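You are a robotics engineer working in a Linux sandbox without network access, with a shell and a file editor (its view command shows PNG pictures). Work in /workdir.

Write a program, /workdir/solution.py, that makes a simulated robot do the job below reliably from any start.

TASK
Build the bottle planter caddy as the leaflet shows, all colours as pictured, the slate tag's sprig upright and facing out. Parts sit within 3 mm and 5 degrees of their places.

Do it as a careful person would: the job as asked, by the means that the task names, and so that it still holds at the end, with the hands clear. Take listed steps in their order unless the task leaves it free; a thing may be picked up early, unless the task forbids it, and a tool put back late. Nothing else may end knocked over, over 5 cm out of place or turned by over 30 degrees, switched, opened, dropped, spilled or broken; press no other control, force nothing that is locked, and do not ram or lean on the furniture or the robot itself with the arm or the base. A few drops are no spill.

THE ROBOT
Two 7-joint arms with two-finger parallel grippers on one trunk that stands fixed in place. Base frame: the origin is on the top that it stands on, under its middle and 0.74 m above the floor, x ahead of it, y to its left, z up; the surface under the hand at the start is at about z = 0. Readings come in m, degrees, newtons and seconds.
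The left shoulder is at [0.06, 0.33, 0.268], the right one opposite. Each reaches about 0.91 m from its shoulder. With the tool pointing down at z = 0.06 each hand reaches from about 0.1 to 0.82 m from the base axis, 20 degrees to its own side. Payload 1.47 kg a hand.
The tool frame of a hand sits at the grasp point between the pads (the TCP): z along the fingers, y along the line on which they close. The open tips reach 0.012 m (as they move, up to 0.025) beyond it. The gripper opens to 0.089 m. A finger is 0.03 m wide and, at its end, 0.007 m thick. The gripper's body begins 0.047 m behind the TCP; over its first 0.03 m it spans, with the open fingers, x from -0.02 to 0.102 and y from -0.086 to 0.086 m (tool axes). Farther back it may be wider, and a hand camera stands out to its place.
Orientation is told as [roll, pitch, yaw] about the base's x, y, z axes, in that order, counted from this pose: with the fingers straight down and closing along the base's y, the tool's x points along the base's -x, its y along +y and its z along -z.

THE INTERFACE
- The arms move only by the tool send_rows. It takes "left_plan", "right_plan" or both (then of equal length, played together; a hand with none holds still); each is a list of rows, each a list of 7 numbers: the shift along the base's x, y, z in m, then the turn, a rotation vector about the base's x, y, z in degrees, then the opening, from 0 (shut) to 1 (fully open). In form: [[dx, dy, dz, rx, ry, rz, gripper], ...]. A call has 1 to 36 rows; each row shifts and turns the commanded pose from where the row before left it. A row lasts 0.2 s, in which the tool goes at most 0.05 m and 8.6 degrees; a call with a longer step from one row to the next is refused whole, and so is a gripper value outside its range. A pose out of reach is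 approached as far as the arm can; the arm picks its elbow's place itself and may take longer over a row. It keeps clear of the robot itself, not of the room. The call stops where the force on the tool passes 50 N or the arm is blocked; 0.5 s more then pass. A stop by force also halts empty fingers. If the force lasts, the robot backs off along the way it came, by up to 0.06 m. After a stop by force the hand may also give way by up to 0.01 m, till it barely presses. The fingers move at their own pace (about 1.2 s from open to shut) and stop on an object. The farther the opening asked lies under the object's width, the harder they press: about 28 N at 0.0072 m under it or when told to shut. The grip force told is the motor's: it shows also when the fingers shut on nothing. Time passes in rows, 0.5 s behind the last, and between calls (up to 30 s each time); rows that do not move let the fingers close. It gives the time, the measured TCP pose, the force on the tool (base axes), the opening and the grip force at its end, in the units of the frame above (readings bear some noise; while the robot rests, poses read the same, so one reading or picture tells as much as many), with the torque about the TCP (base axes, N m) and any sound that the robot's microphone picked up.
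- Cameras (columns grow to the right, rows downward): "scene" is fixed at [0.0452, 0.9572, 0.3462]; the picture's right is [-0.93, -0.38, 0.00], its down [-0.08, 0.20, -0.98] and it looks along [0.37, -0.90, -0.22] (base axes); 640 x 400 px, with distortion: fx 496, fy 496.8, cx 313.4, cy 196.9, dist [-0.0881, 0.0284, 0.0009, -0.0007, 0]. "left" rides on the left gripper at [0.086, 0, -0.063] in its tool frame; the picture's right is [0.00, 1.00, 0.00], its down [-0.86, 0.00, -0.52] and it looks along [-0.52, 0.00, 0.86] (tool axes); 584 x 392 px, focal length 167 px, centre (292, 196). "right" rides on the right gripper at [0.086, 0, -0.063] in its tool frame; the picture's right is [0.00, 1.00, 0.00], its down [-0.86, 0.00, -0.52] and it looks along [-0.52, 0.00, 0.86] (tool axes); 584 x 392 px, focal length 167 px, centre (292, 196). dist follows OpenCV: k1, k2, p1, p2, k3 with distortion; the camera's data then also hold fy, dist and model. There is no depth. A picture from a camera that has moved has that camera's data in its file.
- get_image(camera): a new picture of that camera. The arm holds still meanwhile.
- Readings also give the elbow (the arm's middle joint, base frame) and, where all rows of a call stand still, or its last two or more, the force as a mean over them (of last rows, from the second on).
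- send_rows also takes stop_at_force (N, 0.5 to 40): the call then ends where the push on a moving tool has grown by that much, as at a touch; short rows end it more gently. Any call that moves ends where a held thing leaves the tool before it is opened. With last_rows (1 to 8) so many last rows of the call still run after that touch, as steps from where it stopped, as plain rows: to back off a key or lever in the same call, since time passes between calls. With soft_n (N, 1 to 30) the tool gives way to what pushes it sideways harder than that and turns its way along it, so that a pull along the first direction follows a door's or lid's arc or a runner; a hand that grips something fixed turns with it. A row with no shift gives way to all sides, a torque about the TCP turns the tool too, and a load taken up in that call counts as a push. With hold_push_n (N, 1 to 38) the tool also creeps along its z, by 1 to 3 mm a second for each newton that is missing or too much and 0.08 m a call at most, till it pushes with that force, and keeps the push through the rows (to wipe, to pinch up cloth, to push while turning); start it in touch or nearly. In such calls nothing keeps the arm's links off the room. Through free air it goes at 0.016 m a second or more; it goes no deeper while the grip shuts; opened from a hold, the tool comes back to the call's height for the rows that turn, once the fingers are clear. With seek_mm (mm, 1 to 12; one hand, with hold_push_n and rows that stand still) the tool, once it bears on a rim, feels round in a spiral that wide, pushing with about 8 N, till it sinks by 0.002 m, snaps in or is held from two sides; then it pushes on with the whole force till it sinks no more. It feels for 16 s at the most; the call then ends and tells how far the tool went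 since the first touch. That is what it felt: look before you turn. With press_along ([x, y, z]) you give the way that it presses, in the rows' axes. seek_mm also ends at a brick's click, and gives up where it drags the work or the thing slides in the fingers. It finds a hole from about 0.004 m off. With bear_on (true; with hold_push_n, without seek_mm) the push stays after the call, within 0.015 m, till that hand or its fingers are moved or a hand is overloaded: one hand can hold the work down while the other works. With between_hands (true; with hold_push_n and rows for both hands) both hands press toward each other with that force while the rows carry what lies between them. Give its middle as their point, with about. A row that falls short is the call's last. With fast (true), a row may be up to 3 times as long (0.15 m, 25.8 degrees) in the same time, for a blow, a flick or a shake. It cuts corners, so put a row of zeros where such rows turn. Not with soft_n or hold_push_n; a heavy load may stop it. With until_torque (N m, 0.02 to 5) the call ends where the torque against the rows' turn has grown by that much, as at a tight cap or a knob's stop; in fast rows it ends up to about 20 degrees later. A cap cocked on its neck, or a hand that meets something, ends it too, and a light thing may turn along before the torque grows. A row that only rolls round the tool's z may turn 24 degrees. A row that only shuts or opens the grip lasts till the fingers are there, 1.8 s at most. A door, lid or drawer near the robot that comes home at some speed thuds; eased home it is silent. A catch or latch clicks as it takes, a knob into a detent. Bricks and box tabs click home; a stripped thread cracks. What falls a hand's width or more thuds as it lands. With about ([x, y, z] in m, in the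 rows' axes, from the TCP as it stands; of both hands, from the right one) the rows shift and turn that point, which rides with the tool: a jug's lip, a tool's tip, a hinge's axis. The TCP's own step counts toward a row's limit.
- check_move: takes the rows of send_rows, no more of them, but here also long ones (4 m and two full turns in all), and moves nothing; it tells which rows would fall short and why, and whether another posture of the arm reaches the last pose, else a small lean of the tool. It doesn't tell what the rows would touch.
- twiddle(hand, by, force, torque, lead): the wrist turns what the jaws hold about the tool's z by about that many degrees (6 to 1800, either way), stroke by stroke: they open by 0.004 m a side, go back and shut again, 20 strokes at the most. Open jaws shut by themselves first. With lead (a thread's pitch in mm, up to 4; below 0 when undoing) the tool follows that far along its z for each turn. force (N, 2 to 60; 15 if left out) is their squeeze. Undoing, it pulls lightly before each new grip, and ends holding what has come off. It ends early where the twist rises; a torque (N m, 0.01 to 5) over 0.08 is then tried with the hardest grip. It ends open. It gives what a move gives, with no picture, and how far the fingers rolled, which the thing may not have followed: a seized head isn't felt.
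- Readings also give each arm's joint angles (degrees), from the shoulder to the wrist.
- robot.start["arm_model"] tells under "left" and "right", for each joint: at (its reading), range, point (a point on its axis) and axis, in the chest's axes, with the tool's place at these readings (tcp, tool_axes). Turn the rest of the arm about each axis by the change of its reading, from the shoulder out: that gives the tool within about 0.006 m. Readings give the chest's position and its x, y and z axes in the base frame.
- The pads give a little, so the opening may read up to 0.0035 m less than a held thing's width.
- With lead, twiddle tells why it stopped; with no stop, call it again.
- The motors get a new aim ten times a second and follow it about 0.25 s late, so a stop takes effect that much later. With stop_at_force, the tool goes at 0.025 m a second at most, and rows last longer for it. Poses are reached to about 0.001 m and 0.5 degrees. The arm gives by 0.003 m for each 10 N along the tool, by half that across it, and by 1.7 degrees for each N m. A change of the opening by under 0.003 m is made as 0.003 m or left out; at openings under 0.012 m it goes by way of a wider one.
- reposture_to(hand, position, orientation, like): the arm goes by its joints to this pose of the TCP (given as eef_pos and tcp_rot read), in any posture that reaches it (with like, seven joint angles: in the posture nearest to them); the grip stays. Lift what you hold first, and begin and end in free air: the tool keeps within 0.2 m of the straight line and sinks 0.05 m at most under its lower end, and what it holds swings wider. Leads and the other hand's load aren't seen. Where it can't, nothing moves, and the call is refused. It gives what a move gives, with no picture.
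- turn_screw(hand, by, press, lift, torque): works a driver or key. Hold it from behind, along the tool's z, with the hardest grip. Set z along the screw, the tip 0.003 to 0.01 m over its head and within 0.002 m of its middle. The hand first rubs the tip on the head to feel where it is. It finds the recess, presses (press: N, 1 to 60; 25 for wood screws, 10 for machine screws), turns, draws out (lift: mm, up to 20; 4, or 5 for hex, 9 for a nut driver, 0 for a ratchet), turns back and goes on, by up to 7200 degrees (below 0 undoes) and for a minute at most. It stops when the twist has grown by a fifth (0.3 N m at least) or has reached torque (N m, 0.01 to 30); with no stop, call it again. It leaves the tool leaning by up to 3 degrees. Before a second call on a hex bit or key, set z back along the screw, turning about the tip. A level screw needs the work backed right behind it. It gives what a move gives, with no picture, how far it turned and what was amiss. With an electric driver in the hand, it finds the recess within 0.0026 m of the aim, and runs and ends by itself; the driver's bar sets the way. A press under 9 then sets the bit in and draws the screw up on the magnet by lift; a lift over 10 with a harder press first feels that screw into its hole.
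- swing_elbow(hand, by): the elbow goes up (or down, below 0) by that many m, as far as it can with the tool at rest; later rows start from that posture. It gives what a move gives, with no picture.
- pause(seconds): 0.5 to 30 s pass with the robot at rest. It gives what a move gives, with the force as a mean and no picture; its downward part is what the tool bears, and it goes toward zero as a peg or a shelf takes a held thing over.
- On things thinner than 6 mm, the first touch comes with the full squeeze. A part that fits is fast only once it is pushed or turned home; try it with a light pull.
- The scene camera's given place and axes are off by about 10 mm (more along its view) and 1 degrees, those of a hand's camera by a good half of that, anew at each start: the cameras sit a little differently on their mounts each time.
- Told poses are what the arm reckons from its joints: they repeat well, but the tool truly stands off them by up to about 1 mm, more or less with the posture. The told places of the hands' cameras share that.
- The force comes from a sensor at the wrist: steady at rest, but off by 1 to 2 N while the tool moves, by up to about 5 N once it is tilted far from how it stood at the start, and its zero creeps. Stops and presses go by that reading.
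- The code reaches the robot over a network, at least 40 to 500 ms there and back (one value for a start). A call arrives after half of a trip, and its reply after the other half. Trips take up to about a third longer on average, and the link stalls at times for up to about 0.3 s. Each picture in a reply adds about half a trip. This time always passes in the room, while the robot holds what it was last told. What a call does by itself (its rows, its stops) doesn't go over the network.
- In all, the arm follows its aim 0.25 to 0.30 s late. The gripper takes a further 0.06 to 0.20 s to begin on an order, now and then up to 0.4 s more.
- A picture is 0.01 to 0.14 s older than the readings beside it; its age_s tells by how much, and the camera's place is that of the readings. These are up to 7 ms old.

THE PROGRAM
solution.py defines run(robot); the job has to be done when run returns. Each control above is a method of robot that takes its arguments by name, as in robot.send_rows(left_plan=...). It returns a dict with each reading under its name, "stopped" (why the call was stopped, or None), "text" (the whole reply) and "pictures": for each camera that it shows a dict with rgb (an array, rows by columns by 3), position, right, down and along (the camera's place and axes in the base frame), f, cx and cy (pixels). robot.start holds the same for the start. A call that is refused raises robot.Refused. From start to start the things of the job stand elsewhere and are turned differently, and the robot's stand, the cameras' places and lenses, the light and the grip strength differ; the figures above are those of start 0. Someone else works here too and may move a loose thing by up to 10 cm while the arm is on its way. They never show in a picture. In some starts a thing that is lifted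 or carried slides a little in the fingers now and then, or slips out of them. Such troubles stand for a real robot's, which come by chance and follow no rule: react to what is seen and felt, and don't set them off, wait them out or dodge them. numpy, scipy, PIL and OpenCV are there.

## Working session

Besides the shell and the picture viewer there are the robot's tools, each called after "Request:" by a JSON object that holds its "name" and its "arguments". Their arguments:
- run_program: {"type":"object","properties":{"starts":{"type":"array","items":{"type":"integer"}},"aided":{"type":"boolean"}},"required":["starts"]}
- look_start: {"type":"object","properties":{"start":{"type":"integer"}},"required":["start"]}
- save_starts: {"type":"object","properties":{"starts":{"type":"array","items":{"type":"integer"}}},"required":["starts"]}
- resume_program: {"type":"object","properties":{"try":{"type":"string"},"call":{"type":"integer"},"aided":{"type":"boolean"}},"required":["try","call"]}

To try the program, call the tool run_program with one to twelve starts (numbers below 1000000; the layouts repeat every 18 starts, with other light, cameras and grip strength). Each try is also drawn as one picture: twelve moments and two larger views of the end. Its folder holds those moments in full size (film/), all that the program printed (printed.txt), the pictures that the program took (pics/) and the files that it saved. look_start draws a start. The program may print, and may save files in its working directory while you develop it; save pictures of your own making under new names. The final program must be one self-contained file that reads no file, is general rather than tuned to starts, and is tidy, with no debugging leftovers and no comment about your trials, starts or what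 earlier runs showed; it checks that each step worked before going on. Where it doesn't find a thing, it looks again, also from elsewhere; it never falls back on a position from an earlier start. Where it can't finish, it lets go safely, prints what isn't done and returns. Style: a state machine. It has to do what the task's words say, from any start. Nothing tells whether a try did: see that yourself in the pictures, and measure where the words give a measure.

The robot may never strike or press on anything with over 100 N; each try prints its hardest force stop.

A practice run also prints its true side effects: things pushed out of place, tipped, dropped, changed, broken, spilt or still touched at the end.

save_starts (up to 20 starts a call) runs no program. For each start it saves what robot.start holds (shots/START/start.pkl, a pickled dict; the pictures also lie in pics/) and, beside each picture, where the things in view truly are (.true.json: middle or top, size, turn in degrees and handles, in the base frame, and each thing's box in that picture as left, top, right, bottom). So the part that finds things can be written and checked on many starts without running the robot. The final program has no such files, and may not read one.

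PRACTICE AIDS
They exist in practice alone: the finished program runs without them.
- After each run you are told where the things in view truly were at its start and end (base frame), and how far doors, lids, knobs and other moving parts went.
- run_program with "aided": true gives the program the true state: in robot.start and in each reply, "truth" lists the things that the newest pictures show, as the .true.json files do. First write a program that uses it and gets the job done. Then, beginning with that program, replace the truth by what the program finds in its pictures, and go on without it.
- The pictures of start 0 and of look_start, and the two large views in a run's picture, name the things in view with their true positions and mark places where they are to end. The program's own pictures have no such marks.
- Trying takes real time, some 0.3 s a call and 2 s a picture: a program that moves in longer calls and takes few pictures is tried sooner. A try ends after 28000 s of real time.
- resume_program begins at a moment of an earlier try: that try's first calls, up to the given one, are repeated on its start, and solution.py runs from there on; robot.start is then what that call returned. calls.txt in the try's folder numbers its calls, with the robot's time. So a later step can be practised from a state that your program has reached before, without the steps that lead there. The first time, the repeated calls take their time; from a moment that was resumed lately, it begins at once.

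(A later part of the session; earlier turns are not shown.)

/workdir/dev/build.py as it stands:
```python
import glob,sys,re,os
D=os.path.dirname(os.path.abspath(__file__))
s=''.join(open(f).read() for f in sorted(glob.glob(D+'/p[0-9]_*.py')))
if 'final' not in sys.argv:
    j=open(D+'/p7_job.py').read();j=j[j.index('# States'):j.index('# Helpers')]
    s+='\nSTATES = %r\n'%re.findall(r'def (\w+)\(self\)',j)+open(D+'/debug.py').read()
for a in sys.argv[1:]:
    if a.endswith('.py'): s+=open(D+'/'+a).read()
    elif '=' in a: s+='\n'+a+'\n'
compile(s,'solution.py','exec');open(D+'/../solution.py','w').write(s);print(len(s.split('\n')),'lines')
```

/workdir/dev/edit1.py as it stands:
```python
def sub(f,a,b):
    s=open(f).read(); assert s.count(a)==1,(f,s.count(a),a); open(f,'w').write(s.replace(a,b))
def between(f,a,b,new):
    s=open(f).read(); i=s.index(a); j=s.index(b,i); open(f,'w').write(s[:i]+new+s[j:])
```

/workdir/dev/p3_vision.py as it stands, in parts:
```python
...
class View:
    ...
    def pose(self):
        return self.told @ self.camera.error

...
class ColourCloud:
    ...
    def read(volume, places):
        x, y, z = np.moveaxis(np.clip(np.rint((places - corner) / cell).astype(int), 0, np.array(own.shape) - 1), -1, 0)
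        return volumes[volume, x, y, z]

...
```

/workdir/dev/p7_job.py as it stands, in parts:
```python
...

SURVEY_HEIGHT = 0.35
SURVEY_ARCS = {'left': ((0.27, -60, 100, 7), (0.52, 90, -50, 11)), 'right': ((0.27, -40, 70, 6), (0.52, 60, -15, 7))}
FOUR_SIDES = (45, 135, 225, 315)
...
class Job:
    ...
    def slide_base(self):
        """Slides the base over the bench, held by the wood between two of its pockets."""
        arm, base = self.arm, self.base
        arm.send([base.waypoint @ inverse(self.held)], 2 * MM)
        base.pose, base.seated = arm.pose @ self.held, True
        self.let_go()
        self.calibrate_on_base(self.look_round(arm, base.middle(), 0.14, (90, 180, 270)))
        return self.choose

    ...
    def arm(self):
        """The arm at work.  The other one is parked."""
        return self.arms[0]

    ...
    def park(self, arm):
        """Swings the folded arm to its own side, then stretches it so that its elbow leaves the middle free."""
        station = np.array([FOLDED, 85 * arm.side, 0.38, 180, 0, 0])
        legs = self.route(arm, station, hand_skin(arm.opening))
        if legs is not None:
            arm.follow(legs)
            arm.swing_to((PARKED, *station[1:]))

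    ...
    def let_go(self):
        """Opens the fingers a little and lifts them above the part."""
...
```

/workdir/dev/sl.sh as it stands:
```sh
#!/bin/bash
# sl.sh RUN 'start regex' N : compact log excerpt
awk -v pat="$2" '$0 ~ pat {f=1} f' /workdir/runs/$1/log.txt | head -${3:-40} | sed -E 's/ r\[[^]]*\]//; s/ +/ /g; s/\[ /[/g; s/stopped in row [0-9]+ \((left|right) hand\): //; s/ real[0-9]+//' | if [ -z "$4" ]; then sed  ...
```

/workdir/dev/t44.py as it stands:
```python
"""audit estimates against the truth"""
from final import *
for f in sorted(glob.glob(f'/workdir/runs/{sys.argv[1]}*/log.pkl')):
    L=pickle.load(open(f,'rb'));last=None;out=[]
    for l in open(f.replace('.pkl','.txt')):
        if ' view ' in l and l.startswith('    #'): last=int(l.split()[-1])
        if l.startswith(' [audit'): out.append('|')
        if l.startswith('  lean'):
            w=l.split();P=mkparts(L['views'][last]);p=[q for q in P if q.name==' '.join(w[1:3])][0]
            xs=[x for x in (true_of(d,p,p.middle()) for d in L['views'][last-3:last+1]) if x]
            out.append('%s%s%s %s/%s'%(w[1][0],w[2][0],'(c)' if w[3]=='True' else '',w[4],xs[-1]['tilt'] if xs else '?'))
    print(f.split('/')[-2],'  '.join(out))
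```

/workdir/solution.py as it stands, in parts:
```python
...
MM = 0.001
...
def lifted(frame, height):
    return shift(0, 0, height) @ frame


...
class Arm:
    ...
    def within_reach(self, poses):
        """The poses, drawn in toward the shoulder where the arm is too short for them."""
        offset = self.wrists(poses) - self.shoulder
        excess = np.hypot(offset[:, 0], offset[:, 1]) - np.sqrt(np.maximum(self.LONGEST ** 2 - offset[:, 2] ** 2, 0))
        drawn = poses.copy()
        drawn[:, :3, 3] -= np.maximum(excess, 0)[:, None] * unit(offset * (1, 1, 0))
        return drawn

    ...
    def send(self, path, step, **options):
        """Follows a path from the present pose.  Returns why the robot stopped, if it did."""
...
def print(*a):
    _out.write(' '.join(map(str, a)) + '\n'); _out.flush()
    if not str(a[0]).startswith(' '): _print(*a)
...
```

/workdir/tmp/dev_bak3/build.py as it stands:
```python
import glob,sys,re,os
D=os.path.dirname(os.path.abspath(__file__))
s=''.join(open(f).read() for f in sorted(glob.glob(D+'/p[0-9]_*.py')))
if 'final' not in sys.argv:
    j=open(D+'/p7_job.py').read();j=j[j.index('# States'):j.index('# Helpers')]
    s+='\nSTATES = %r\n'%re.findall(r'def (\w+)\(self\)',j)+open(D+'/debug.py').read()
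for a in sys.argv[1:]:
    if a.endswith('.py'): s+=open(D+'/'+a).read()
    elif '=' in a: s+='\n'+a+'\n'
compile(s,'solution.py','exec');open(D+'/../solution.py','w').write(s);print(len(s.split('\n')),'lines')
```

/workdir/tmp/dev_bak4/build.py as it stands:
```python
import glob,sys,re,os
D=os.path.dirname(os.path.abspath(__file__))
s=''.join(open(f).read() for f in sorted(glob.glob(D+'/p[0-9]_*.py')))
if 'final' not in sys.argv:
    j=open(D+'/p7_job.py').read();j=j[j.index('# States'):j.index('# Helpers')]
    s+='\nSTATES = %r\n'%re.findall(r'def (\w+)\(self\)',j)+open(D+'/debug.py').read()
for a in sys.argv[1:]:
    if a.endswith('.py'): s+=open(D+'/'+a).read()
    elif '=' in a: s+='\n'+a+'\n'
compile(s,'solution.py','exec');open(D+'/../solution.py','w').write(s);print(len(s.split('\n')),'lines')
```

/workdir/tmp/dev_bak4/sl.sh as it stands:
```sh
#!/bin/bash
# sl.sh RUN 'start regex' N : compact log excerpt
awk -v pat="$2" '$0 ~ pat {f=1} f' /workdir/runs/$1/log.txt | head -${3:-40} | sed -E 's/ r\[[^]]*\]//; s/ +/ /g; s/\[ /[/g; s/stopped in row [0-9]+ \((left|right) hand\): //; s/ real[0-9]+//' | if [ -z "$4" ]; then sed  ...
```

Request:
{"name": "run_program", "arguments": {"starts": [58,59,60,61,62,63], "aided": true}}

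```text
start 58: the program ran to its end; ended at 1083 s after 699 calls; force stops 0; side effects: none; picture: runs/032_start58/film.png
truly, at the start (base frame, m): caddy base middle [0.187, 0.519, 0.017], turned 146.0 degrees; green bottle cup middle [0.381, 0.718, 0.035], turned -71.0 degrees; green bottle neck middle [0.504, 0.845, 0.04], turned -58.0 degrees; green succulent middle [0.532, 0.153, 0.031], turned -23.0 degrees; amber bottle cup middle [0.415, 0.904, 0.035], turned 40.0 degrees; amber bottle neck middle [0.224, 0.805, 0.04], turned -170.0 degrees; purple succulent middle [0.248, 0.33, 0.031], turned -53.0 degrees; blue bottle cup middle [0.135, 0.705, 0.035], turned -75.0 degrees; blue bottle neck middle [0.33, 0.91, 0.04], turned 103.0 degrees; yellow succulent middle [0.2, 0.19, 0.031], turned 104.0 degrees; end board middle [0.36, 0.219, 0.115], turned 3.0 degrees; end board middle [0.43, 0.223, 0.115], turned 3.0 degrees; handle bar middle [0.418, 0.436, 0.019], turned -78.0 degrees; engraved slate tag middle [0.29, 0.216, 0.037], turned -87.0 degrees; green lantern pane middle [0.392, 0.092, 0.071], turned -90.0 degrees; blue lantern pane middle [0.342, 0.092, 0.071], turned -90.0 degrees
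truly, at the end (base frame, m): caddy base middle [0.187, 0.519, 0.017], turned 146.0 degrees; green bottle cup middle [0.241, 0.474, 0.049], turned -84.0 degrees; green bottle neck middle [0.241, 0.474, 0.071], turned -62.0 degrees; green succulent middle [0.241, 0.474, 0.111], turned 34.0 degrees; amber bottle cup middle [0.182, 0.512, 0.049], turned -10.0 degrees; amber bottle neck middle [0.181, 0.512, 0.071], turned -164.0 degrees; purple succulent middle [0.182, 0.512, 0.111], turned -56.0 degrees; blue bottle cup middle [0.123, 0.551, 0.049], turned -89.0 degrees; blue bottle neck middle [0.123, 0.551, 0.071], turned 111.0 degrees; yellow succulent middle [0.123, 0.551, 0.111], turned -140.0 degrees; end board middle [0.289, 0.452, 0.117], turned -34.0 degrees; end board middle [0.085, 0.586, 0.117], turned 147.0 degrees; handle bar middle [0.187, 0.519, 0.207], turned -34.0 degrees; engraved slate tag middle [0.208, 0.551, 0.039], turned 146.0 degrees; bottle neck rack middle [0.365, 0.82, 0.017], turned -90.0 degrees
The caddy is built.
sim 1082.4 MB 601 cpu 216 real 1392 views 138

start 59: the program ran to its end; ended at 1075 s after 708 calls; force stops 0; side effects: none; picture: runs/032_start59/film.png
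truly, at the start (base frame, m): caddy base middle [0.317, 0.118, 0.017], turned -94.0 degrees; green bottle cup middle [0.179, 0.28, 0.035], turned 157.0 degrees; green bottle neck middle [0.41, 0.492, 0.04], turned -62.0 degrees; green succulent middle [0.197, 0.037, 0.031], turned 97.0 degrees; amber bottle cup middle [0.198, 0.186, 0.035], turned 105.0 degrees; amber bottle neck middle [0.233, 0.446, 0.04], turned 115.0 degrees; purple succulent middle [0.24, -0.096, 0.031], turned -154.0 degrees; blue bottle cup middle [0.317, 0.528, 0.035], turned 0.0 degrees; blue bottle neck middle [0.527, 0.406, 0.04], turned -90.0 degrees; yellow succulent middle [0.435, -0.086, 0.031], turned 136.0 degrees; end board middle [0.365, -0.2, 0.115], turned 0.0 degrees; end board middle [0.435, -0.2, 0.115], turned 0.0 degrees; handle bar middle [0.457, 0.156, 0.019], turned -104.0 degrees; engraved slate tag middle [0.295, -0.2, 0.037], turned -90.0 degrees; planter leaflet middle [0.624, 0.11, 0.133], turned -90.0 degrees; handle rest middle [0.464, 0.085, 0.006], turned -91.0 degrees
truly, at the end (base frame, m): caddy base middle [0.317, 0.118, 0.017], turned -94.0 degrees; green bottle cup middle [0.331, 0.187, 0.049], turned 153.0 degrees; green bottle neck middle [0.331, 0.187, 0.071], turned -117.0 degrees; green succulent middle [0.331, 0.187, 0.111], turned 132.0 degrees; amber bottle cup middle [0.325, 0.117, 0.049], turned 72.0 degrees; amber bottle neck middle [0.325, 0.117, 0.072], turned 41.0 degrees; purple succulent middle [0.325, 0.117, 0.111], turned -129.0 degrees; blue bottle cup middle [0.32, 0.047, 0.049], turned -85.0 degrees; blue bottle neck middle [0.32, 0.046, 0.072], turned -145.0 degrees; yellow succulent middle [0.319, 0.047, 0.111], turned 141.0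 degrees; end board middle [0.326, 0.239, 0.117], turned 86.0 degrees; end board middle [0.307, -0.004, 0.117], turned 86.0 degrees; handle bar middle [0.317, 0.117, 0.207], turned -94.0 degrees; engraved slate tag middle [0.278, 0.121, 0.039], turned -94.0 degrees; grooved post middle [0.392, -0.72, 0.075], turned -90.0 degrees
truly, parts that move: door lever turns from 0 (shut) to 40 (open) degrees: -0 at the start, -0 to -0 on the way, -0 at the end
The caddy is built.
sim 1074.6 MB 602 cpu 158 real 1229 views 143

start 60: the program ran to its end; ended at 1028 s after 744 calls; force stops 0; side effects: none; picture: runs/032_start60/film.png
truly, at the start (base frame, m): caddy base middle [0.221, 0.543, 0.017], turned -12.0 degrees; green bottle cup middle [0.315, 0.702, 0.035], turned 94.0 degrees; green bottle neck middle [0.358, 0.91, 0.04], turned -139.0 degrees; green succulent middle [0.11, 0.165, 0.031], turned -91.0 degrees; amber bottle cup middle [0.465, 0.729, 0.035], turned -97.0 degrees; amber bottle neck middle [0.154, 0.836, 0.04], turned 178.0 degrees; purple succulent middle [0.243, 0.379, 0.031], turned -136.0 degrees; blue bottle cup middle [0.116, 0.681, 0.035], turned 29.0 degrees; blue bottle neck middle [0.454, 0.9, 0.04], turned -131.0 degrees; yellow succulent middle [0.342, 0.328, 0.031], turned -70.0 degrees; end board middle [0.365, 0.2, 0.115], turned 0.0 degrees; end board middle [0.435, 0.2, 0.115], turned 0.0 degrees; handle bar middle [0.428, 0.515, 0.019], turned -81.0 degrees; engraved slate tag middle [0.295, 0.2, 0.037], turned -90.0 degrees; red lantern pane middle [0.442, 0.092, 0.071], turned -90.0 degrees; green lantern pane middle [0.392, 0.092, 0.071], turned -90.0 degrees
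truly, at the end (base frame, m): caddy base middle [0.167, 0.574, 0.017], turned -13.0 degrees; green bottle neck middle [0.101, 0.599, 0.071], turned -122.0 degrees; green succulent middle [0.101, 0.599, 0.111], turned 65.0 degrees; amber bottle neck middle [0.17, 0.583, 0.071], turned 166.0 degrees; end board middle [0.286, 0.546, 0.117], turned -13.0 degrees; end board middle [0.049, 0.602, 0.117], turned 167.0 degrees; handle bar middle [0.167, 0.575, 0.207], turned -13.0 degrees; engraved slate tag middle [0.159, 0.536, 0.039], turned -13.0 degrees; bottle neck rack middle [0.281, 0.792, 0.017], turned -92.0 degrees
base: the fingers met something on their way down
base: it is not where it was
The caddy is built.
sim 1028.1 MB 620 cpu 244 real 1313 views 144

start 61: the program ran to its end; ended at 1150 s after 764 calls; force stops 0; side effects: none; picture: runs/032_start61/film.png
truly, at the start (base frame, m): caddy base middle [0.31, 0.21, 0.017], turned -90.0 degrees; green bottle cup middle [0.172, 0.197, 0.035], turned 32.0 degrees; green bottle neck middle [0.25, 0.632, 0.04], turned 147.0 degrees; green succulent middle [0.442, 0.001, 0.031], turned -60.0 degrees; amber bottle cup middle [0.366, 0.405, 0.035], turned -75.0 degrees; amber bottle neck middle [0.527, 0.509, 0.04], turned -159.0 degrees; purple succulent middle [0.537, -0.119, 0.031], turned -153.0 degrees; blue bottle cup middle [0.264, 0.443, 0.035], turned -160.0 degrees; blue bottle neck middle [0.181, 0.384, 0.04], turned -4.0 degrees; yellow succulent middle [0.343, 0.005, 0.031], turned 41.0 degrees; end board middle [0.365, -0.1, 0.115], turned 0.0 degrees; end board middle [0.435, -0.1, 0.115], turned 0.0 degrees; handle bar middle [0.445, 0.2, 0.019], turned -87.0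 degrees; engraved slate tag middle [0.295, -0.1, 0.037], turned -90.0 degrees; red lantern pane middle [0.442, -0.208, 0.071], turned -90.0 degrees; green lantern pane middle [0.392, -0.208, 0.071], turned -90.0 degrees
truly, at the end (base frame, m): caddy base middle [0.31, 0.21, 0.017], turned -90.0 degrees; end board middle [0.31, 0.332, 0.117], turned 90.0 degrees; end board middle [0.31, 0.088, 0.117], turned -90.0 degrees; handle bar middle [0.31, 0.211, 0.207], turned -90.0 degrees; engraved slate tag middle [0.271, 0.209, 0.039], turned -90.0 degrees
truly, parts that move: door lever turns from 0 (shut) to 40 (open) degrees: -0 at the start, -0 to -0 on the way, -0 at the end
The caddy is built.
sim 1149.4 MB 604 cpu 159 real 1311 views 142

start 62: the simulator could not run this start; take another

start 63: the program ran to its end; ended at 956 s after 689 calls; force stops 0; side effects: none; picture: runs/032_start63/film.png
truly, at the start (base frame, m): caddy base middle [0.31, 0.11, 0.017], turned -90.0 degrees; green bottle cup middle [0.408, 0.327, 0.035], turned -87.0 degrees; green bottle neck middle [0.288, 0.489, 0.04], turned -178.0 degrees; green succulent middle [0.414, -0.074, 0.031], turned -141.0 degrees; amber bottle cup middle [0.428, 0.525, 0.035], turned 48.0 degrees; amber bottle neck middle [0.198, 0.372, 0.04], turned 165.0 degrees; purple succulent middle [0.204, 0.019, 0.031], turned -89.0 degrees; blue bottle cup middle [0.175, 0.134, 0.035], turned 97.0 degrees; blue bottle neck middle [0.193, 0.239, 0.04], turned -174.0 degrees; yellow succulent middle [0.155, -0.095, 0.031], turned 134.0 degrees; end board middle [0.365, -0.2, 0.115], turned 0.0 degrees; end board middle [0.435, -0.2, 0.115], turned 0.0 degrees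; handle bar middle [0.424, 0.132, 0.019], turned 82.0 degrees; engraved slate tag middle [0.295, -0.2, 0.037], turned -90.0 degrees; handle rest middle [0.444, 0.098, 0.006], turned -83.0 degrees; planter leaflet middle [0.618, 0.107, 0.133], turned -92.0 degrees
truly, at the end (base frame, m): caddy base middle [0.31, 0.11, 0.017], turned -90.0 degrees; green bottle cup middle [0.318, 0.18, 0.049], turned -118.0 degrees; green bottle neck middle [0.318, 0.18, 0.072], turned 122.0 degrees; green succulent middle [0.318, 0.179, 0.111], turned -121.0 degrees; amber bottle cup middle [0.318, 0.109, 0.049], turned -12.0 degrees; amber bottle neck middle [0.318, 0.109, 0.071], turned 104.0 degrees; purple succulent middle [0.318, 0.109, 0.111], turned -70.0 degrees; blue bottle cup middle [0.318, 0.039, 0.049], turned 108.0 degrees; blue bottle neck middle [0.318, 0.039, 0.071], turned 175.0 degrees; yellow succulent middle [0.318, 0.04, 0.111], turned 164.0 degrees; end board middle [0.31, 0.232, 0.117], turned 90.0 degrees; end board middle [0.31, -0.012, 0.117], turned 90.0 degrees; handle bar middle [0.31, 0.11, 0.207], turned 90.0 degrees; engraved slate tag middle [0.271, 0.111, 0.039], turned -90.0 degrees; grooved post middle [0.393, -0.72, 0.075], turned -90.0 degrees
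truly, parts that move: door lever turns from 0 (shut) to 40 (open) degrees: -0 at the start, -0 to -0 on the way, -0 at the end
The caddy is built.
sim 956.3 MB 611 cpu 164 real 1166 views 136
```

```bash
cd /workdir/dev; python3 final.py 032; python3 t44.py 032 | cut -c1-220; python3 t38.py 32 | cut -c1-150 | grep -v "^[0-9]* [0-9]* 032" ; W=150 ./sl.sh 032_start60 '.plan. base' 70 | grep -v check
```

```text
032_start58 c0.3/0 c0.7/0 c1.2/0 n0.3/0 n1.6/1 n1.2/0 s0.3/2 s0.7/1 s1.2/1 t0.7/0 e0.4/0 e0.3/0 h0.2/0
032_start59 c0.1/0 c0.3/0 c1.1/0 n0.1/0 n0.2/0 n1.8/1 s0.1/2 s0.2/2 s0.4/3 t0.3/0 e1.5/0 e0.5/0 h0.7/0
032_start60 c1.1/0 c1.6/0 c1.1/0 n1.1/0 n1.6/0 n1.1/1 s1.1/1 s0.2/1 s0.1/2 t1.0/0 e0.8/0 e0.3/0 h0.7/0
032_start61 c0.1/0 c0.2/0 c0.3/0 n0.2/1 n0.9/1 n0.4/0 s1.2/2 s0.4/2 s0.5/2 t1.0/0 e0.2/0 e0.6/0 h0.8/0
032_start63 c0.3/0 c1.0/0 c1.0/0 n0.3/0 n1.0/1 n1.0/0 s1.1/2 s1.1/1 s0.3/1 t0.9/0 e0.6/0 e0.2/0 h0.7/0
032_start58 |  gn 0.5/0  an 1.2/1  bn 0.6/0  |  gs 3.1/2  ps 0.6/1  ys 3.8/1
032_start59 |  gn 0.6/1  an 0.3/0  bn 0.5/1  |  gs 2.7/1  ps 2.4/1  ys 1.0/2
032_start60 |  gn 0.4/0  an 0.2/0  bn 1.1/1  |  gs 2.1/0  ps 1.6/1  ys 0.1/1
032_start61 |  gn 0.7/1  an 0.4/1  bn 0.3/0  |  gs 2.9/2  ps 0.5/1  ys 1.2/1
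032_start63 |  gn 0.3/0  an 1.1/1  bn 0.9/1  |  gs 1.8/2  ps 4.1/0  ys 1.9/1
neck 0 [] before release []
succulent 0 [] before release []
0 0.5 0 
0.5 1 0 
1 1.5 0 
1.5 2 0 
2 9 0 
lean 0 5 0 
lean 5 15 0 
lean 15 25 0 
lean 25 90 0 
 [plan] base t242
 option left 0.1 open 0.039 [[291.0, 47.0, 44.0, 31.0, -0.0, -0.0], [321.0, 56.0, 44.0, 37.0, -0.0, -0.0]]
 [approach] base t242
 #181 t274 l n3 d[35.5 -0.1 0. ] g89 -> p[257.1 543.4 140.3] w88.8 F[-0.3 0.3 -0.3] 
 #182 t275 l n1 d[-0.2 0.3 -28.3] g89 -> p[256.2 543.6 111.8] w88.8 F[-0.2 0. -0.2] 
 #183 view 41
 seen base 0.5 0.59 [0.1 -0.1 0.1]
 [grip] base t275
 #184 t276 l n3 d[0.7 -0.1 -10. ] g39 -> p[257. 544.2 101.7] w39.2 F[0.2 0.1 -0.6] 
 #185 t279 l n15 d[-0.1 -0.7 -57.2] g39 F5 -> p[257.4 543. 57.9] w39.2 F[0. -0.3 0.9] touch; the commanded pose now lies on the row's line, as fa
base: the fingers met something on their way down
 [recover] base t279
 #186 t282 l n9 d[0. 0. 80.7] g39 -> p[256.9 543.2 139.5] w39.2 F[-0.1 0.1 -0.3] 
 [choose] base t282
 [plan] base t282
 option left 0.4 open 0.039 [[290.0, 47.0, 45.0, 211.0, 0.0, -0.0], [321.0, 56.0, 44.0, 217.0, -0.0, -0.0]]
 [approach] base t282
 #190 t288 l n26 d[0. 0.3 0. ] g89 -> p[257. 543.4 138.8] w88.3 F[0. 0.1 -0.4] 
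 #191 reposture_to l -> p[257.2 543.3 139. ] 
 #192 t290 l n1 d[-0.3 0.2 -27. ] g89 -> p[256.8 543.8 112.4] w88.3 F[-0.1 0. -0.4] 
 #193 view 42
 seen base 0.01 0.59 [-0.4 1.3 0. ]
base: it is not where it was
 [recover] base t290
 #194 t291 l n2 d[0. 0. 14.7] g89 -> p[256.6 544.1 126.3] w88.3 F[-0.3 -0.1 -0.4] 
 [choose] base t291
 [search] base t291
 #196 t293 l n5 d[-0. 0. 173.7] g89 -> p[255.8 543.5 300.3] w88.3 F[-0.2 0. -0.6] 
 #197 t297 l n18 d[-66.9 -1.7 -0.3] g89 -> p[189.8 542.2 300.2] w88.3 F[0. 0.2 -0.4] 
 #198 reposture_to l -> p[189.5 542.2 300.4] 
 #199 view 43
 #201 t300 l n9 d[5.6 49.2 0. ] g89 -> p[195.5 591.5 300.1] w88.3 F[-0.1 0. -0.4] 
 #202 view 44
 #204 t303 l n9 d[45.7 19.4 0. ] g89 -> p[241.3 610.5 300.4] w88.3 F[-0.3 -0.2 -0.3] 
 #205 view 45
 #207 t306 l n9 d[39.8 -29.8 0. ] g89 -> p[280.9 581.4 299.9] w88.3 F[-0.2 0.2 -0.5] 
 #208 view 46
 #210 t308 l n9 d[-6. -50.3 0.1] g89 -> p[274.4 530.9 299.8] w88.3 F[-0.1 0.1 -0.3] 
 #211 reposture_to l -> p[274.7 530.9 299.9] 
 #212 view 47
 #214 t312 l n9 d[-45.9 -19.3 0.1] g89 -> p[228.4 512.1 299.8] w88.3 F[0. 0.1 -0.4] 
 #215 reposture_to l -> p[228.2 512.1 300. ] 
 #216 view 48
 relocate base 0.59 [(0.59, [167, 573, 17], 0, False)]
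 [lay_base] base t313
 #218 t321 l n5 d[-60.8 61.9 0. ] g89 -> p[167.6 574.2 299.7] w88.3 F[-0.2 0.1 0.1] 
 #219 t322 l n5 d[-0.2 -0.2 -159.7] g89 -> p[167.7 573.1 139.7] w88.3 F[-0.2 -0.1 -0.3] 
 #220 reposture_to l -> p[167.6 573.1 139.5] 
 #221 view 49
 #223 t327 l n13 d[-0.2 0.9 0.5] g89 -> p[168. 574.5 139.9] w88.3 F[-0.2 -0.2 -0.1] 
 #224 view 50
 #226 t330 l n13 d[-0.6 -0.5 0.1] g89 -> p[168.1 574.5 140.4] w88.3 F[-0.2 0. -0.4] 
 #227 reposture_to l -> p[168.5 574.4 140.4] 
 #228 view 51
```

```bash
cd /workdir/runs; ls 032_start61 032_start61/film; ls 032_start61/pics | tail -4; du -sh /workdir/runs; df -h /workdir | tail -1; grep -l -i "tilt" 027_start57/* 2>/dev/null
```

```text
032_start61:
calls.txt
film
film.png
log.pkl
log.txt
pics
printed.txt
solution.py

032_start61/film:
00_0s.png
01_40s.png
02_75s.png
03_113s.png
04_191s.png
05_302s.png
06_376s.png
07_519s.png
08_715s.png
09_881s.png
10_1032s.png
11_1150s.png
807_left.json
807_left.png
810_left.json
810_left.png
9.7G	/workdir/runs
/dev/vda        252G   12G   70G  14% /
027_start57/log.pkl
027_start57/solution.py
```

View /workdir/runs/032_start61/film.png

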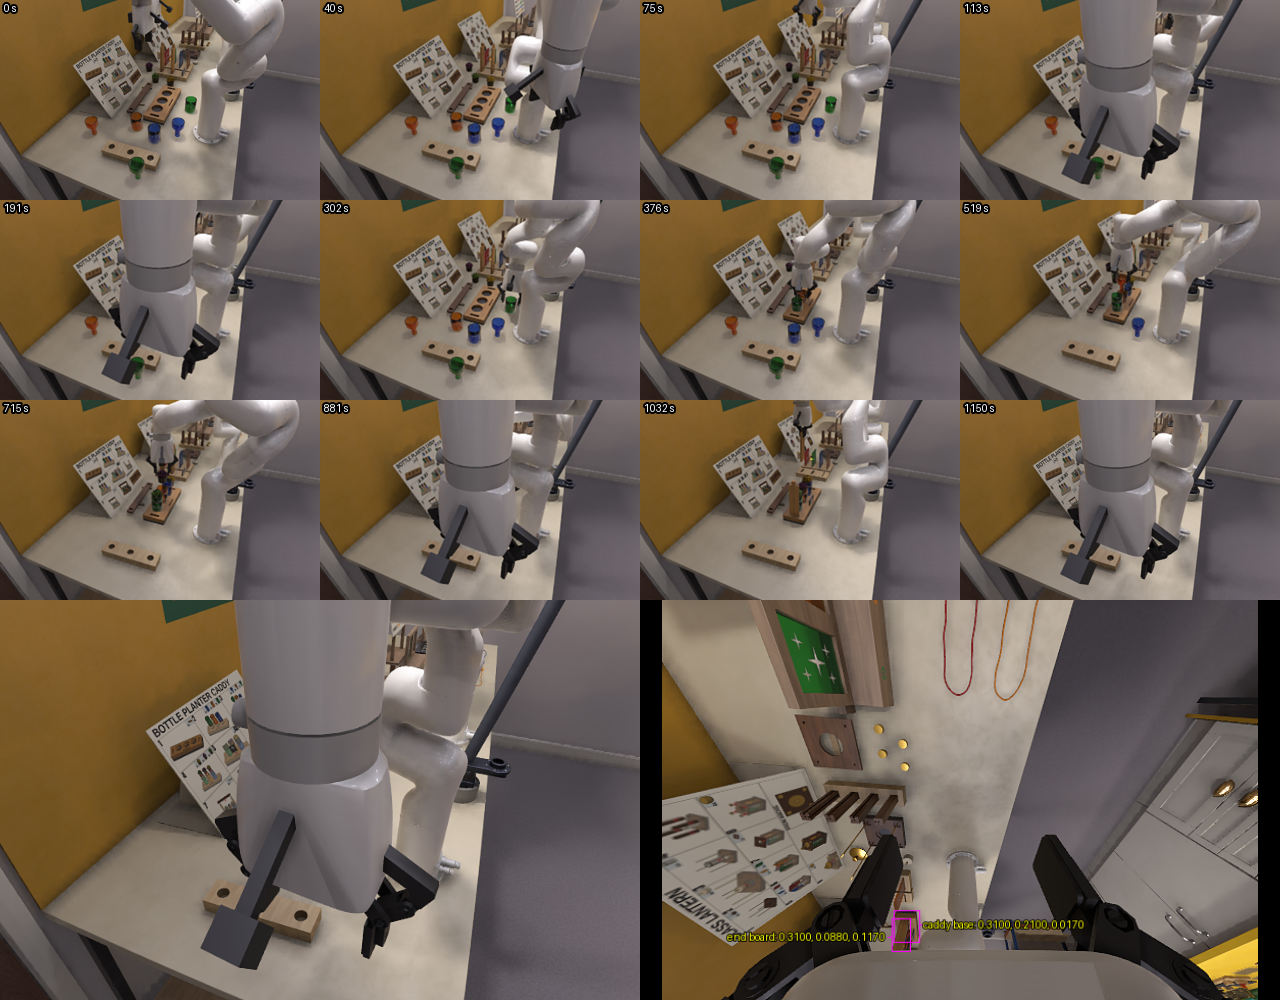

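```bash
cd /workdir/dev; cat > e2.py <<'EOF'
from edit1 import *
sub('p7_job.py','''            self.let_go()
        self.park(self.arm)
''','''            self.let_go()
        self.arm.send(self.arm.within_reach(lifted(self.arm.pose, max(CLEAR_HEIGHT - self.arm.pose[2, 3], MM))[None]), 40 * MM)
''')
sub('p7_job.py','SURVEY_HEIGHT = 0.35\n','SURVEY_HEIGHT, CLEAR_HEIGHT = 0.35, 0.44\n')
sub('build.py',"if 'final' not in sys.argv:","if 'final' in sys.argv: s=re.sub(r\"(?m)^ *print\\('  .*\\n\",'',s).rstrip()+'\\n'\nelse:")
EOF
python3 e2.py; python3 build.py final; grep -n "print(" ../solution.py; python3 -m pyflakes ../solution.py 2>&1 | head; python3 - <<'EOF'
import re,ast,collections
s=open('/workdir/solution.py').read()
t=ast.parse(s)
names=collections.Counter(re.findall(r'\b[A-Za-z_]\w*\b',s))
for n in ast.walk(t):
    if isinstance(n,(ast.FunctionDef,ast.ClassDef)) and names[n.name]<2: print('unused def',n.name)
    if isinstance(n,ast.Name) and isinstance(n.ctx,ast.Store) and names[n.id]<2: print('unused name',n.id,n.lineno)
    if isinstance(n,ast.Attribute) and isinstance(n.ctx,ast.Store) and names[n.attr]<2: print('unused attr',n.attr)
print(max(map(len,s.split('\n'))), sum(len(l)>130 for l in s.split('\n')))
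EOF
sed -n 285,350p p3_vision.py
```

```text
1923 lines
1434:                print(f'{self.part.name}: {trouble}')
1438:        print(f'Not done: {", ".join(missing)}.' if missing else 'The caddy is built.')
1498:                    print(f'{part.name}: it leans')
python3.13: No module named pyflakes
unused name FINGER_HALF_WIDTH 185
140 13
        trials = frames @ jolts(shape, random, len(frames), size)
        results = score(trials)
        frames[results > scores] = trials[results > scores]
        scores = np.maximum(scores, results)
    marks = apply(frames, shape.middle + np.diag(shape.extent / 2 * ((0, 0, 1) if part.kind.round else 1)))
    found = []
    while len(found) < 24 and scores.max() > 0:
        best = scores.argmax()
        apart = np.linalg.norm(marks - marks[best], axis=2)
        scores *= np.where(apart.max(1) < 13 * MM, 0, np.where(apart.mean(1) < 1.5 * shape.size, 0.9, 1))
        if not any(overlap(part, frames[best], other) for other in known):
            found.append(frames[best])
    return found


# ------------------------------------------------------------------------ measuring a part

def edge_equations(view, clear, shape, frame, window):
    """Looks for each model edge in the picture, within a window across it.

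    Returns the edge points, how many pixels each moves across its edge for a shift of the point,
    how many pixels the edge that was found lies off, and how distinct it is (0 to 1).
    """
    samples = shape.outline(apply(inverse(frame), view.eye[None])[0])
    points, tangents = apply(frame, samples[:, :3]), samples[:, 3:] @ frame[:3, :3].T
    pixels, depth = view.project(points)
    seen = sample(clear, pixels) & (depth > 0.03) & (angle_between(tangents, points - view.eye) % 170 > 10)
    heights = apply(frame, shape.corners)[:, 2]
    if frame[2, 2] > 0.9 and heights.min() > 8 * MM and heights.max() > BASE_TOP + 20 * MM:
        seen &= points[:, 2] > BASE_TOP
    points, tangents, pixels, depth = points[seen], tangents[seen], pixels[seen], depth[seen]
    if not len(points):
        return np.zeros((0, 3)), np.zeros((0, 3)), np.zeros(0), np.zeros(0)
    along = unit(view.project(points + 0.1 * MM * tangents)[0] - pixels)
    across = np.c_[-along[:, 1], along[:, 0]]
    slopes = np.stack([np.sum((view.project(points + 0.01 * MM * axis)[0] - pixels) * across, 1)
                       for axis in np.eye(3)], 1) / (0.01 * MM)
    reach = np.clip(window * np.linalg.norm(slopes, axis=1), 1.2, 14)[:, None]
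    offsets = np.arange(-np.ceil(reach.max()) - 2, np.ceil(reach.max()) + 2.1, 0.25)
    probes, light = pixels[:, None] + offsets[:, None] * across[:, None], view.light
    profile = sum(cv2.remap(light, np.float32(probes + side * along[:, None]), None, cv2.INTER_CUBIC,
                            borderMode=cv2.BORDER_REPLICATE) for side in (-1, 0, 1)) / 3
    steep = np.linalg.norm(ndimage.gaussian_filter1d(profile, 2.2, axis=1, order=1), axis=2)
    contrast = 4 * steep / (np.linalg.norm(ndimage.gaussian_filter1d(profile, 4, axis=1), axis=2) + 0.03)
    distinct = contrast ** 2 / (contrast ** 2 + 0.1 ** 2)
    peak = (steep >= np.roll(steep, 1, 1)) & (steep >= np.roll(steep, -1, 1)) & (np.abs(offsets) <= reach)
    merit = peak * distinct * np.exp(-0.5 * (offsets / reach) ** 2)
    rows, best = np.arange(len(points)), np.clip(merit.argmax(1), 1, len(offsets) - 2)
    before, at, after = (steep[rows, best + i] for i in (-1, 0, 1))
    found = offsets[best] + 0.125 * (before - after) / np.minimum(before - 2 * at + after, -1e-9)
    return points, slopes, found, np.where(merit.max(1) > 0, distinct[rows, best], 0)


def fit(shape, frame, views, spread, window=5 * MM, blockers=(), about=None, cameras=()):
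    """Refines a pose until the shape's edges lie on those in the pictures.

    spread tells how far the pose may plausibly be off: three shifts (mm) and three turns (degrees)
    in the frame `about`, by default a level one in the shape's middle.  The mounts of the listed
    cameras are refined too.
    Returns the pose and the share of the edge samples that the pictures confirm (NaN if too few show).
    """
    if about is None:
        about = shift(*apply(frame, shape.middle[None])[0]) @ turn('z', np.degrees(np.arctan2(frame[1, 0], frame[0, 0])))
    axes, pivot = about[:3, :3], about[:3, 3]
    stiffness = np.concatenate([np.multiply(spread, [MM] * 3 + [np.pi / 180] * 3)] + [MOUNT_ERROR / 2] * len(cameras)) ** -2
    moved, support = np.zeros(len(stiffness)), 0.0
```

```bash
cd /workdir/dev; sed -i '/^FINGER_HALF_WIDTH/d' p1_geometry.py; python3 build.py final; cp ../solution.py ../tmp/final_v1.py; rm -rf ../tmp/dev_bak5; mkdir ../tmp/dev_bak5; cp p[0-9]_*.py ../tmp/dev_bak5/
```

```text
1922 lines
```

Request:
{"name": "run_program", "arguments": {"starts": [64,65,66,67,68,69]}}

```text
start 64: the program ran to its end; ended at 1398 s after 967 calls; force stops 0; side effects: none; picture: runs/033_start64/film.png
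truly, at the start (base frame, m): caddy base middle [0.236, 0.088, 0.017], turned 7.0 degrees; green bottle neck middle [0.483, 0.405, 0.04], turned 93.0 degrees; green succulent middle [0.428, -0.177, 0.031], turned 100.0 degrees; amber bottle cup middle [0.372, 0.445, 0.035], turned -178.0 degrees; amber bottle neck middle [0.426, 0.241, 0.04], turned 152.0 degrees; purple succulent middle [0.213, -0.207, 0.031], turned -64.0 degrees; blue bottle cup middle [0.273, 0.223, 0.035], turned -52.0 degrees; blue bottle neck middle [0.28, 0.409, 0.04], turned -97.0 degrees; yellow succulent middle [0.29, -0.11, 0.031], turned -70.0 degrees; end board middle [0.369, -0.285, 0.115], turned 7.0 degrees; end board middle [0.438, -0.276, 0.115], turned 7.0 degrees; handle bar middle [0.463, 0.015, 0.019], turned -91.0 degrees; engraved slate tag middle [0.299, -0.294, 0.037], turned -83.0 degrees; green lantern pane middle [0.392, -0.408, 0.071], turned -90.0 degrees; blue lantern pane middle [0.342, -0.408, 0.071], turned -90.0 degrees; red lantern pane middle [0.442, -0.408, 0.071], turned -90.0 degrees
truly, at the end (base frame, m): caddy base middle [0.236, 0.088, 0.017], turned 7.0 degrees; green bottle cup middle [0.166, 0.087, 0.049], turned -155.0 degrees; green bottle neck middle [0.166, 0.087, 0.071], turned 20.0 degrees; green succulent middle [0.166, 0.087, 0.111], turned 97.0 degrees; amber bottle cup middle [0.236, 0.096, 0.049], turned 144.0 degrees; amber bottle neck middle [0.236, 0.096, 0.072], turned 109.0 degrees; purple succulent middle [0.236, 0.096, 0.111], turned -65.0 degrees; blue bottle cup middle [0.305, 0.105, 0.049], turned -62.0 degrees; blue bottle neck middle [0.305, 0.105, 0.072], turned -159.0 degrees; yellow succulent middle [0.304, 0.105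, 0.111], turned 173.0 degrees; end board middle [0.357, 0.103, 0.117], turned 7.0 degrees; end board middle [0.115, 0.072, 0.117], turned 7.0 degrees; handle bar middle [0.236, 0.087, 0.207], turned 7.0 degrees; engraved slate tag middle [0.241, 0.049, 0.039], turned 7.0 degrees
truly, parts that move: door lever turns from 0 (shut) to 40 (open) degrees: -0 at the start, -0 to -0 on the way, -0 at the end
yellow succulent: it has left the fingers
yellow succulent: it has left the fingers
The caddy is built.

start 65: the program ran to its end; ended at 1296 s after 831 calls; force stops 0; side effects: none; picture: runs/033_start65/film.png
truly, at the start (base frame, m): caddy base middle [0.31, 0.11, 0.017], turned -90.0 degrees; green bottle cup middle [0.347, 0.316, 0.035], turned -141.0 degrees; green bottle neck middle [0.192, 0.361, 0.04], turned 35.0 degrees; green succulent middle [0.445, -0.052, 0.031], turned -112.0 degrees; amber bottle cup middle [0.442, 0.257, 0.035], turned -58.0 degrees; amber bottle neck middle [0.469, 0.51, 0.04], turned 140.0 degrees; purple succulent middle [0.303, -0.09, 0.031], turned 159.0 degrees; blue bottle cup middle [0.343, 0.521, 0.035], turned -26.0 degrees; blue bottle neck middle [0.222, 0.498, 0.04], turned 102.0 degrees; yellow succulent middle [0.592, -0.16, 0.031], turned -175.0 degrees; end board middle [0.365, -0.2, 0.115], turned 0.0 degrees; end board middle [0.435, -0.2, 0.115], turned 0.0 degrees; handle bar middle [0.18, 0.127, 0.007], turned 104.0 degrees; engraved slate tag middle [0.295, -0.2, 0.037], turned -90.0 degrees; blue lantern pane middle [0.342, -0.308, 0.071], turned -90.0 degrees; green lantern pane middle [0.392, -0.308, 0.071], turned -90.0 degrees
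truly, at the end (base frame, m): caddy base middle [0.31, 0.11, 0.017], turned -90.0 degrees; green bottle cup middle [0.318, 0.181, 0.049], turned -172.0 degrees; green bottle neck middle [0.318, 0.181, 0.071], turned -14.0 degrees; green succulent middle [0.318, 0.18, 0.111], turned -101.0 degrees; amber bottle cup middle [0.318, 0.11, 0.049], turned -88.0 degrees; amber bottle neck middle [0.318, 0.11, 0.072], turned 60.0 degrees; purple succulent middle [0.318, 0.109, 0.111], turned 179.0 degrees; blue bottle cup middle [0.319, 0.04, 0.049], turned -107.0 degrees; blue bottle neck middle [0.319, 0.039, 0.071], turned 3.0 degrees; yellow succulent middle [0.319, 0.04, 0.111], turned -134.0 degrees; end board middle [0.31, 0.232, 0.117], turned 90.0 degrees; end board middle [0.31, -0.012, 0.117], turned 90.0 degrees; handle bar middle [0.31, 0.11, 0.207], turned 90.0 degrees; engraved slate tag middle [0.271, 0.11, 0.039], turned -90.0 degrees; grooved post middle [0.393, -0.72, 0.075], turned -90.0 degrees
truly, parts that move: door lever turns from 0 (shut) to 40 (open) degrees: -0 at the start, -0 to -0 on the way, -0 at the end
green cup: it is not where it was
The caddy is built.

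start 66: the simulator could not run this start; take another

start 67: the program ran to its end; ended at 948 s after 696 calls; force stops 0; side effects: none; picture: runs/033_start67/film.png
truly, at the start (base frame, m): caddy base middle [0.297, 0.207, 0.017], turned -93.0 degrees; green bottle cup middle [0.567, 0.582, 0.035], turned -33.0 degrees; green bottle neck middle [0.452, 0.44, 0.04], turned 63.0 degrees; green succulent middle [0.185, -0.166, 0.031], turned 42.0 degrees; amber bottle cup middle [0.347, 0.596, 0.035], turned -84.0 degrees; amber bottle neck middle [0.364, 0.425, 0.04], turned -139.0 degrees; purple succulent middle [0.181, 0.166, 0.031], turned -165.0 degrees; blue bottle neck middle [0.228, 0.524, 0.04], turned 170.0 degrees; yellow succulent middle [0.144, 0.09, 0.031], turned -92.0 degrees; end board middle [0.381, -0.083, 0.115], turned 4.0 degrees; end board middle [0.451, -0.079, 0.115], turned 4.0 degrees; handle bar middle [0.442, 0.131, 0.018], turned -68.0 degrees; engraved slate tag middle [0.311, -0.088, 0.037], turned -86.0 degrees; planter leaflet middle [0.631, 0.17, 0.133], turned -90.0 degrees; bottle neck rack middle [0.365, 0.52, 0.017], turned -90.0 degrees; red lantern pane middle [0.442, -0.208, 0.071], turned -90.0 degrees
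truly, at the end (base frame, m): caddy base middle [0.297, 0.207, 0.017], turned -93.0 degrees; green bottle cup middle [0.309, 0.276, 0.049], turned -76.0 degrees; green bottle neck middle [0.309, 0.276, 0.072], turned 30.0 degrees; green succulent middle [0.309, 0.275, 0.111], turned 109.0 degrees; amber bottle cup middle [0.305, 0.206, 0.049], turned -158.0 degrees; amber bottle neck middle [0.305, 0.206, 0.071], turned 179.0 degrees; purple succulent middle [0.305, 0.206, 0.111], turned -138.0 degrees; blue bottle cup middle [0.302, 0.136, 0.049], turned -148.0 degrees; blue bottle neck middle [0.302, 0.136, 0.071], turned 77.0 degrees; yellow succulent middle [0.302, 0.136, 0.111], turned -66.0 degrees; end board middle [0.303, 0.329, 0.117], turned 87.0 degrees; end board middle [0.291, 0.085, 0.117], turned 87.0 degrees; handle bar middle [0.297, 0.207, 0.207], turned -93.0 degrees; engraved slate tag middle [0.258, 0.208, 0.039], turned -93.0 degrees
truly, parts that move: door lever turns from 0 (shut) to 40 (open) degrees: -0 at the start, -0 to -0 on the way, -0 at the end
The caddy is built.

start 68: the program ran to its end; ended at 1237 s after 736 calls; force stops 0; side effects: none; picture: runs/033_start68/film.png
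truly, at the start (base frame, m): caddy base middle [0.311, 0.017, 0.017], turned -90.0 degrees; green bottle cup middle [0.203, 0.001, 0.035], turned 110.0 degrees; green bottle neck middle [0.38, 0.234, 0.04], turned -158.0 degrees; green succulent middle [0.579, -0.248, 0.031], turned 124.0 degrees; amber bottle cup middle [0.101, 0.179, 0.035], turned -38.0 degrees; amber bottle neck middle [0.445, 0.354, 0.021], turned -112.0 degrees; purple succulent middle [0.214, -0.238, 0.031], turned 24.0 degrees; blue bottle cup middle [0.105, 0.077, 0.035], turned 150.0 degrees; blue bottle neck middle [0.281, 0.37, 0.052], turned -101.0 degrees; yellow succulent middle [0.477, -0.154, 0.031], turned -97.0 degrees; end board middle [0.365, -0.3, 0.115], turned 0.0 degrees; end board middle [0.435, -0.3, 0.115], turned 0.0 degrees; handle bar middle [0.413, 0.011, 0.019], turned -90.0 degrees; engraved slate tag middle [0.295, -0.3, 0.037], turned -90.0 degrees; red lantern pane middle [0.442, -0.408, 0.071], turned -90.0 degrees; green lantern pane middle [0.392, -0.408, 0.071], turned -90.0 degrees
truly, at the end (base frame, m): caddy base middle [0.29, 0.053, 0.017], turned -77.0 degrees; green bottle cup middle [0.282, 0.122, 0.049], turned 131.0 degrees; green bottle neck middle [0.282, 0.123, 0.071], turned 175.0 degrees; green succulent middle [0.282, 0.122, 0.111], turned 177.0 degrees; amber bottle cup middle [0.298, 0.054, 0.049], turned -23.0 degrees; amber bottle neck middle [0.298, 0.054, 0.071], turned -180.0 degrees; purple succulent middle [0.298, 0.055, 0.111], turned 57.0 degrees; blue bottle cup middle [0.314, -0.014, 0.049], turned 172.0 degrees; blue bottle neck middle [0.314, -0.014, 0.071], turned -168.0 degrees; yellow succulent middle [0.314, -0.014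, 0.111], turned -73.0 degrees; end board middle [0.318, -0.066, 0.117], turned 103.0 degrees; end board middle [0.263, 0.172, 0.117], turned 103.0 degrees; handle bar middle [0.291, 0.053, 0.207], turned -77.0 degrees; engraved slate tag middle [0.252, 0.044, 0.039], turned -77.0 degrees
truly, parts that move: door lever turns from 0 (shut) to 40 (open) degrees: -0 at the start, -0 to -0 on the way, -0 at the end
The caddy is built.

start 69: the program ran to its end; ended at 1091 s after 795 calls; force stops 0; side effects: none; picture: runs/033_start69/film.png
truly, at the start (base frame, m): caddy base middle [0.305, 0.107, 0.017], turned -84.0 degrees; green bottle cup middle [0.421, 0.323, 0.035], turned -55.0 degrees; green bottle neck middle [0.448, 0.489, 0.04], turned -34.0 degrees; green succulent middle [0.438, -0.094, 0.031], turned -153.0 degrees; amber bottle cup middle [0.347, 0.502, 0.035], turned -89.0 degrees; amber bottle neck middle [0.196, 0.416, 0.04], turned 17.0 degrees; purple succulent middle [0.161, 0.208, 0.031], turned 39.0 degrees; blue bottle cup middle [0.316, 0.31, 0.035], turned -71.0 degrees; blue bottle neck middle [0.178, 0.316, 0.04], turned 18.0 degrees; yellow succulent middle [0.528, -0.16, 0.031], turned -53.0 degrees; end board middle [0.258, -0.19, 0.115], turned -1.0 degrees; end board middle [0.328, -0.191, 0.115], turned -1.0 degrees; handle bar middle [0.432, 0.118, 0.019], turned 85.0 degrees; engraved slate tag middle [0.188, -0.188, 0.037], turned -91.0 degrees; red lantern pane middle [0.442, -0.308, 0.071], turned -90.0 degrees; planter leaflet middle [0.609, 0.153, 0.133], turned -87.0 degrees
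truly, at the end (base frame, m): caddy base middle [0.305, 0.107, 0.017], turned -84.0 degrees; green bottle cup middle [0.307, 0.177, 0.049], turned -89.0 degrees; green bottle neck middle [0.306, 0.177, 0.071], turned -89.0 degrees; green succulent middle [0.306, 0.177, 0.111], turned -137.0 degrees; amber bottle cup middle [0.313, 0.107, 0.049], turned -154.0 degrees; amber bottle neck middle [0.314, 0.106, 0.071], turned -66.0 degrees; purple succulent middle [0.314, 0.106, 0.111], turned 36.0 degrees; blue bottle cup middle [0.321, 0.037, 0.049], turned -115.0 degrees; blue bottle neck middle [0.321, 0.037, 0.071], turned -25.0 degrees; yellow succulent middle [0.321, 0.037, 0.111], turned -57.0 degrees; end board middle [0.318, -0.015, 0.117], turned 96.0 degrees; end board middle [0.293, 0.228, 0.117], turned 96.0 degrees; handle bar middle [0.306, 0.107, 0.207], turned 96.0 degrees; engraved slate tag middle [0.266, 0.103, 0.039], turned -84.0 degrees
truly, parts that move: door lever turns from 0 (shut) to 40 (open) degrees: -0 at the start, -0 to -0 on the way, -0 at the end
slate tag: the right hand did not arrive (out of reach)
The caddy is built.
```

View /workdir/runs/033_start64/film.png

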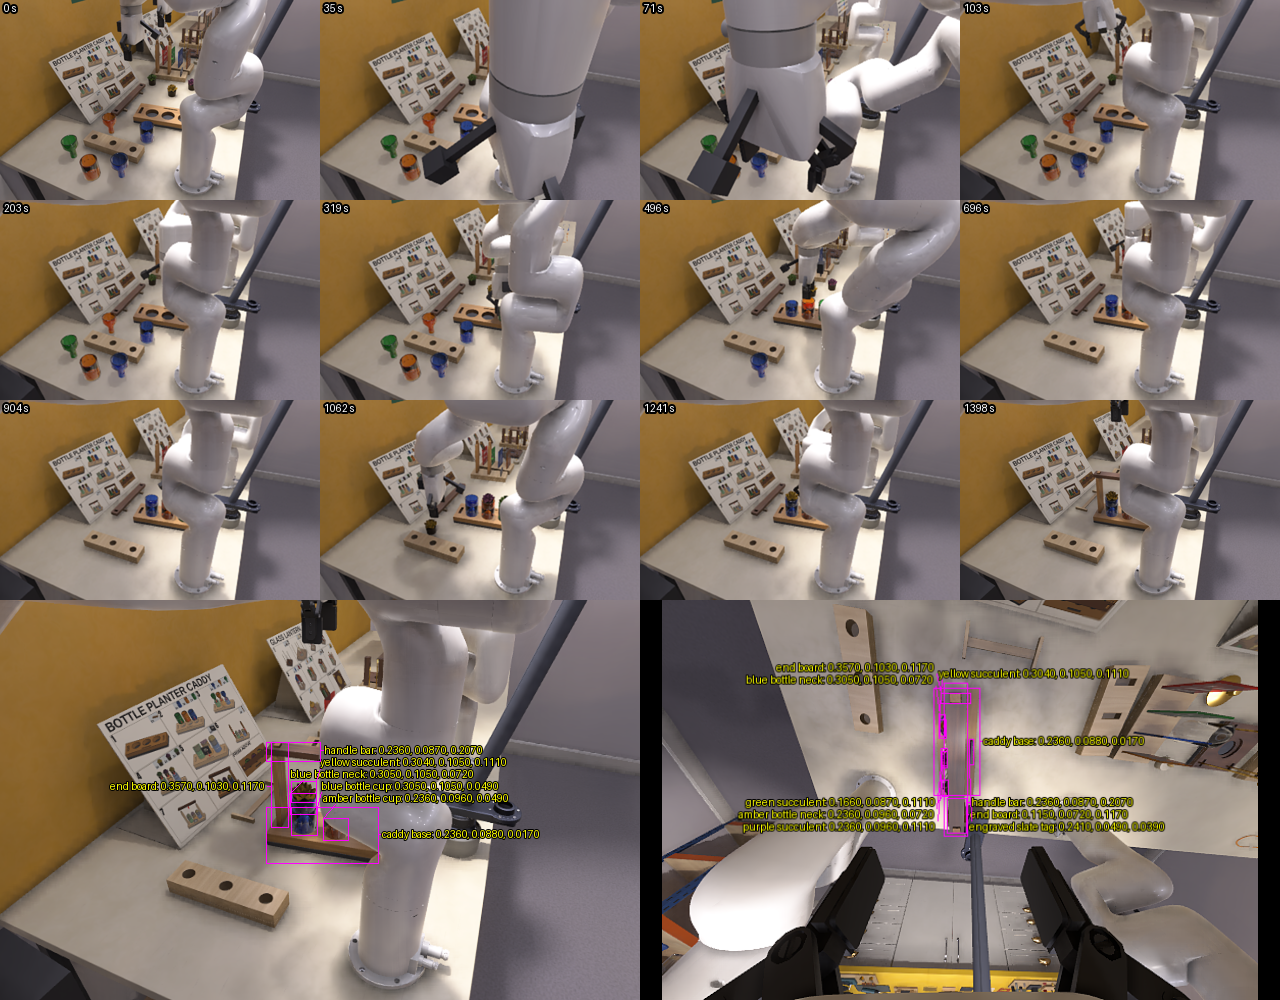

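```bash
cd /workdir/runs/033_start64; ls pics | sort -n | tail -3; cat pics/$(ls pics | sort -n | grep json | tail -1) | head -c 900; tail -3 calls.txt
```

```text
1020_right.png
1023_right.json
1023_right.png
{"position": [0.357, 0.1011, 0.3311], "right": [0.1235, -0.9923, -0.0011], "down": [-0.8489, -0.1062, 0.5178], "along": [-0.514, -0.0631, -0.8555], "f": 166.8, "cx": 292.0, "cy": 196.0, "age_s": 0.025}965 1396.6 s send_rows
966 1396.7 s get_image
967 1398.4 s send_rows
```

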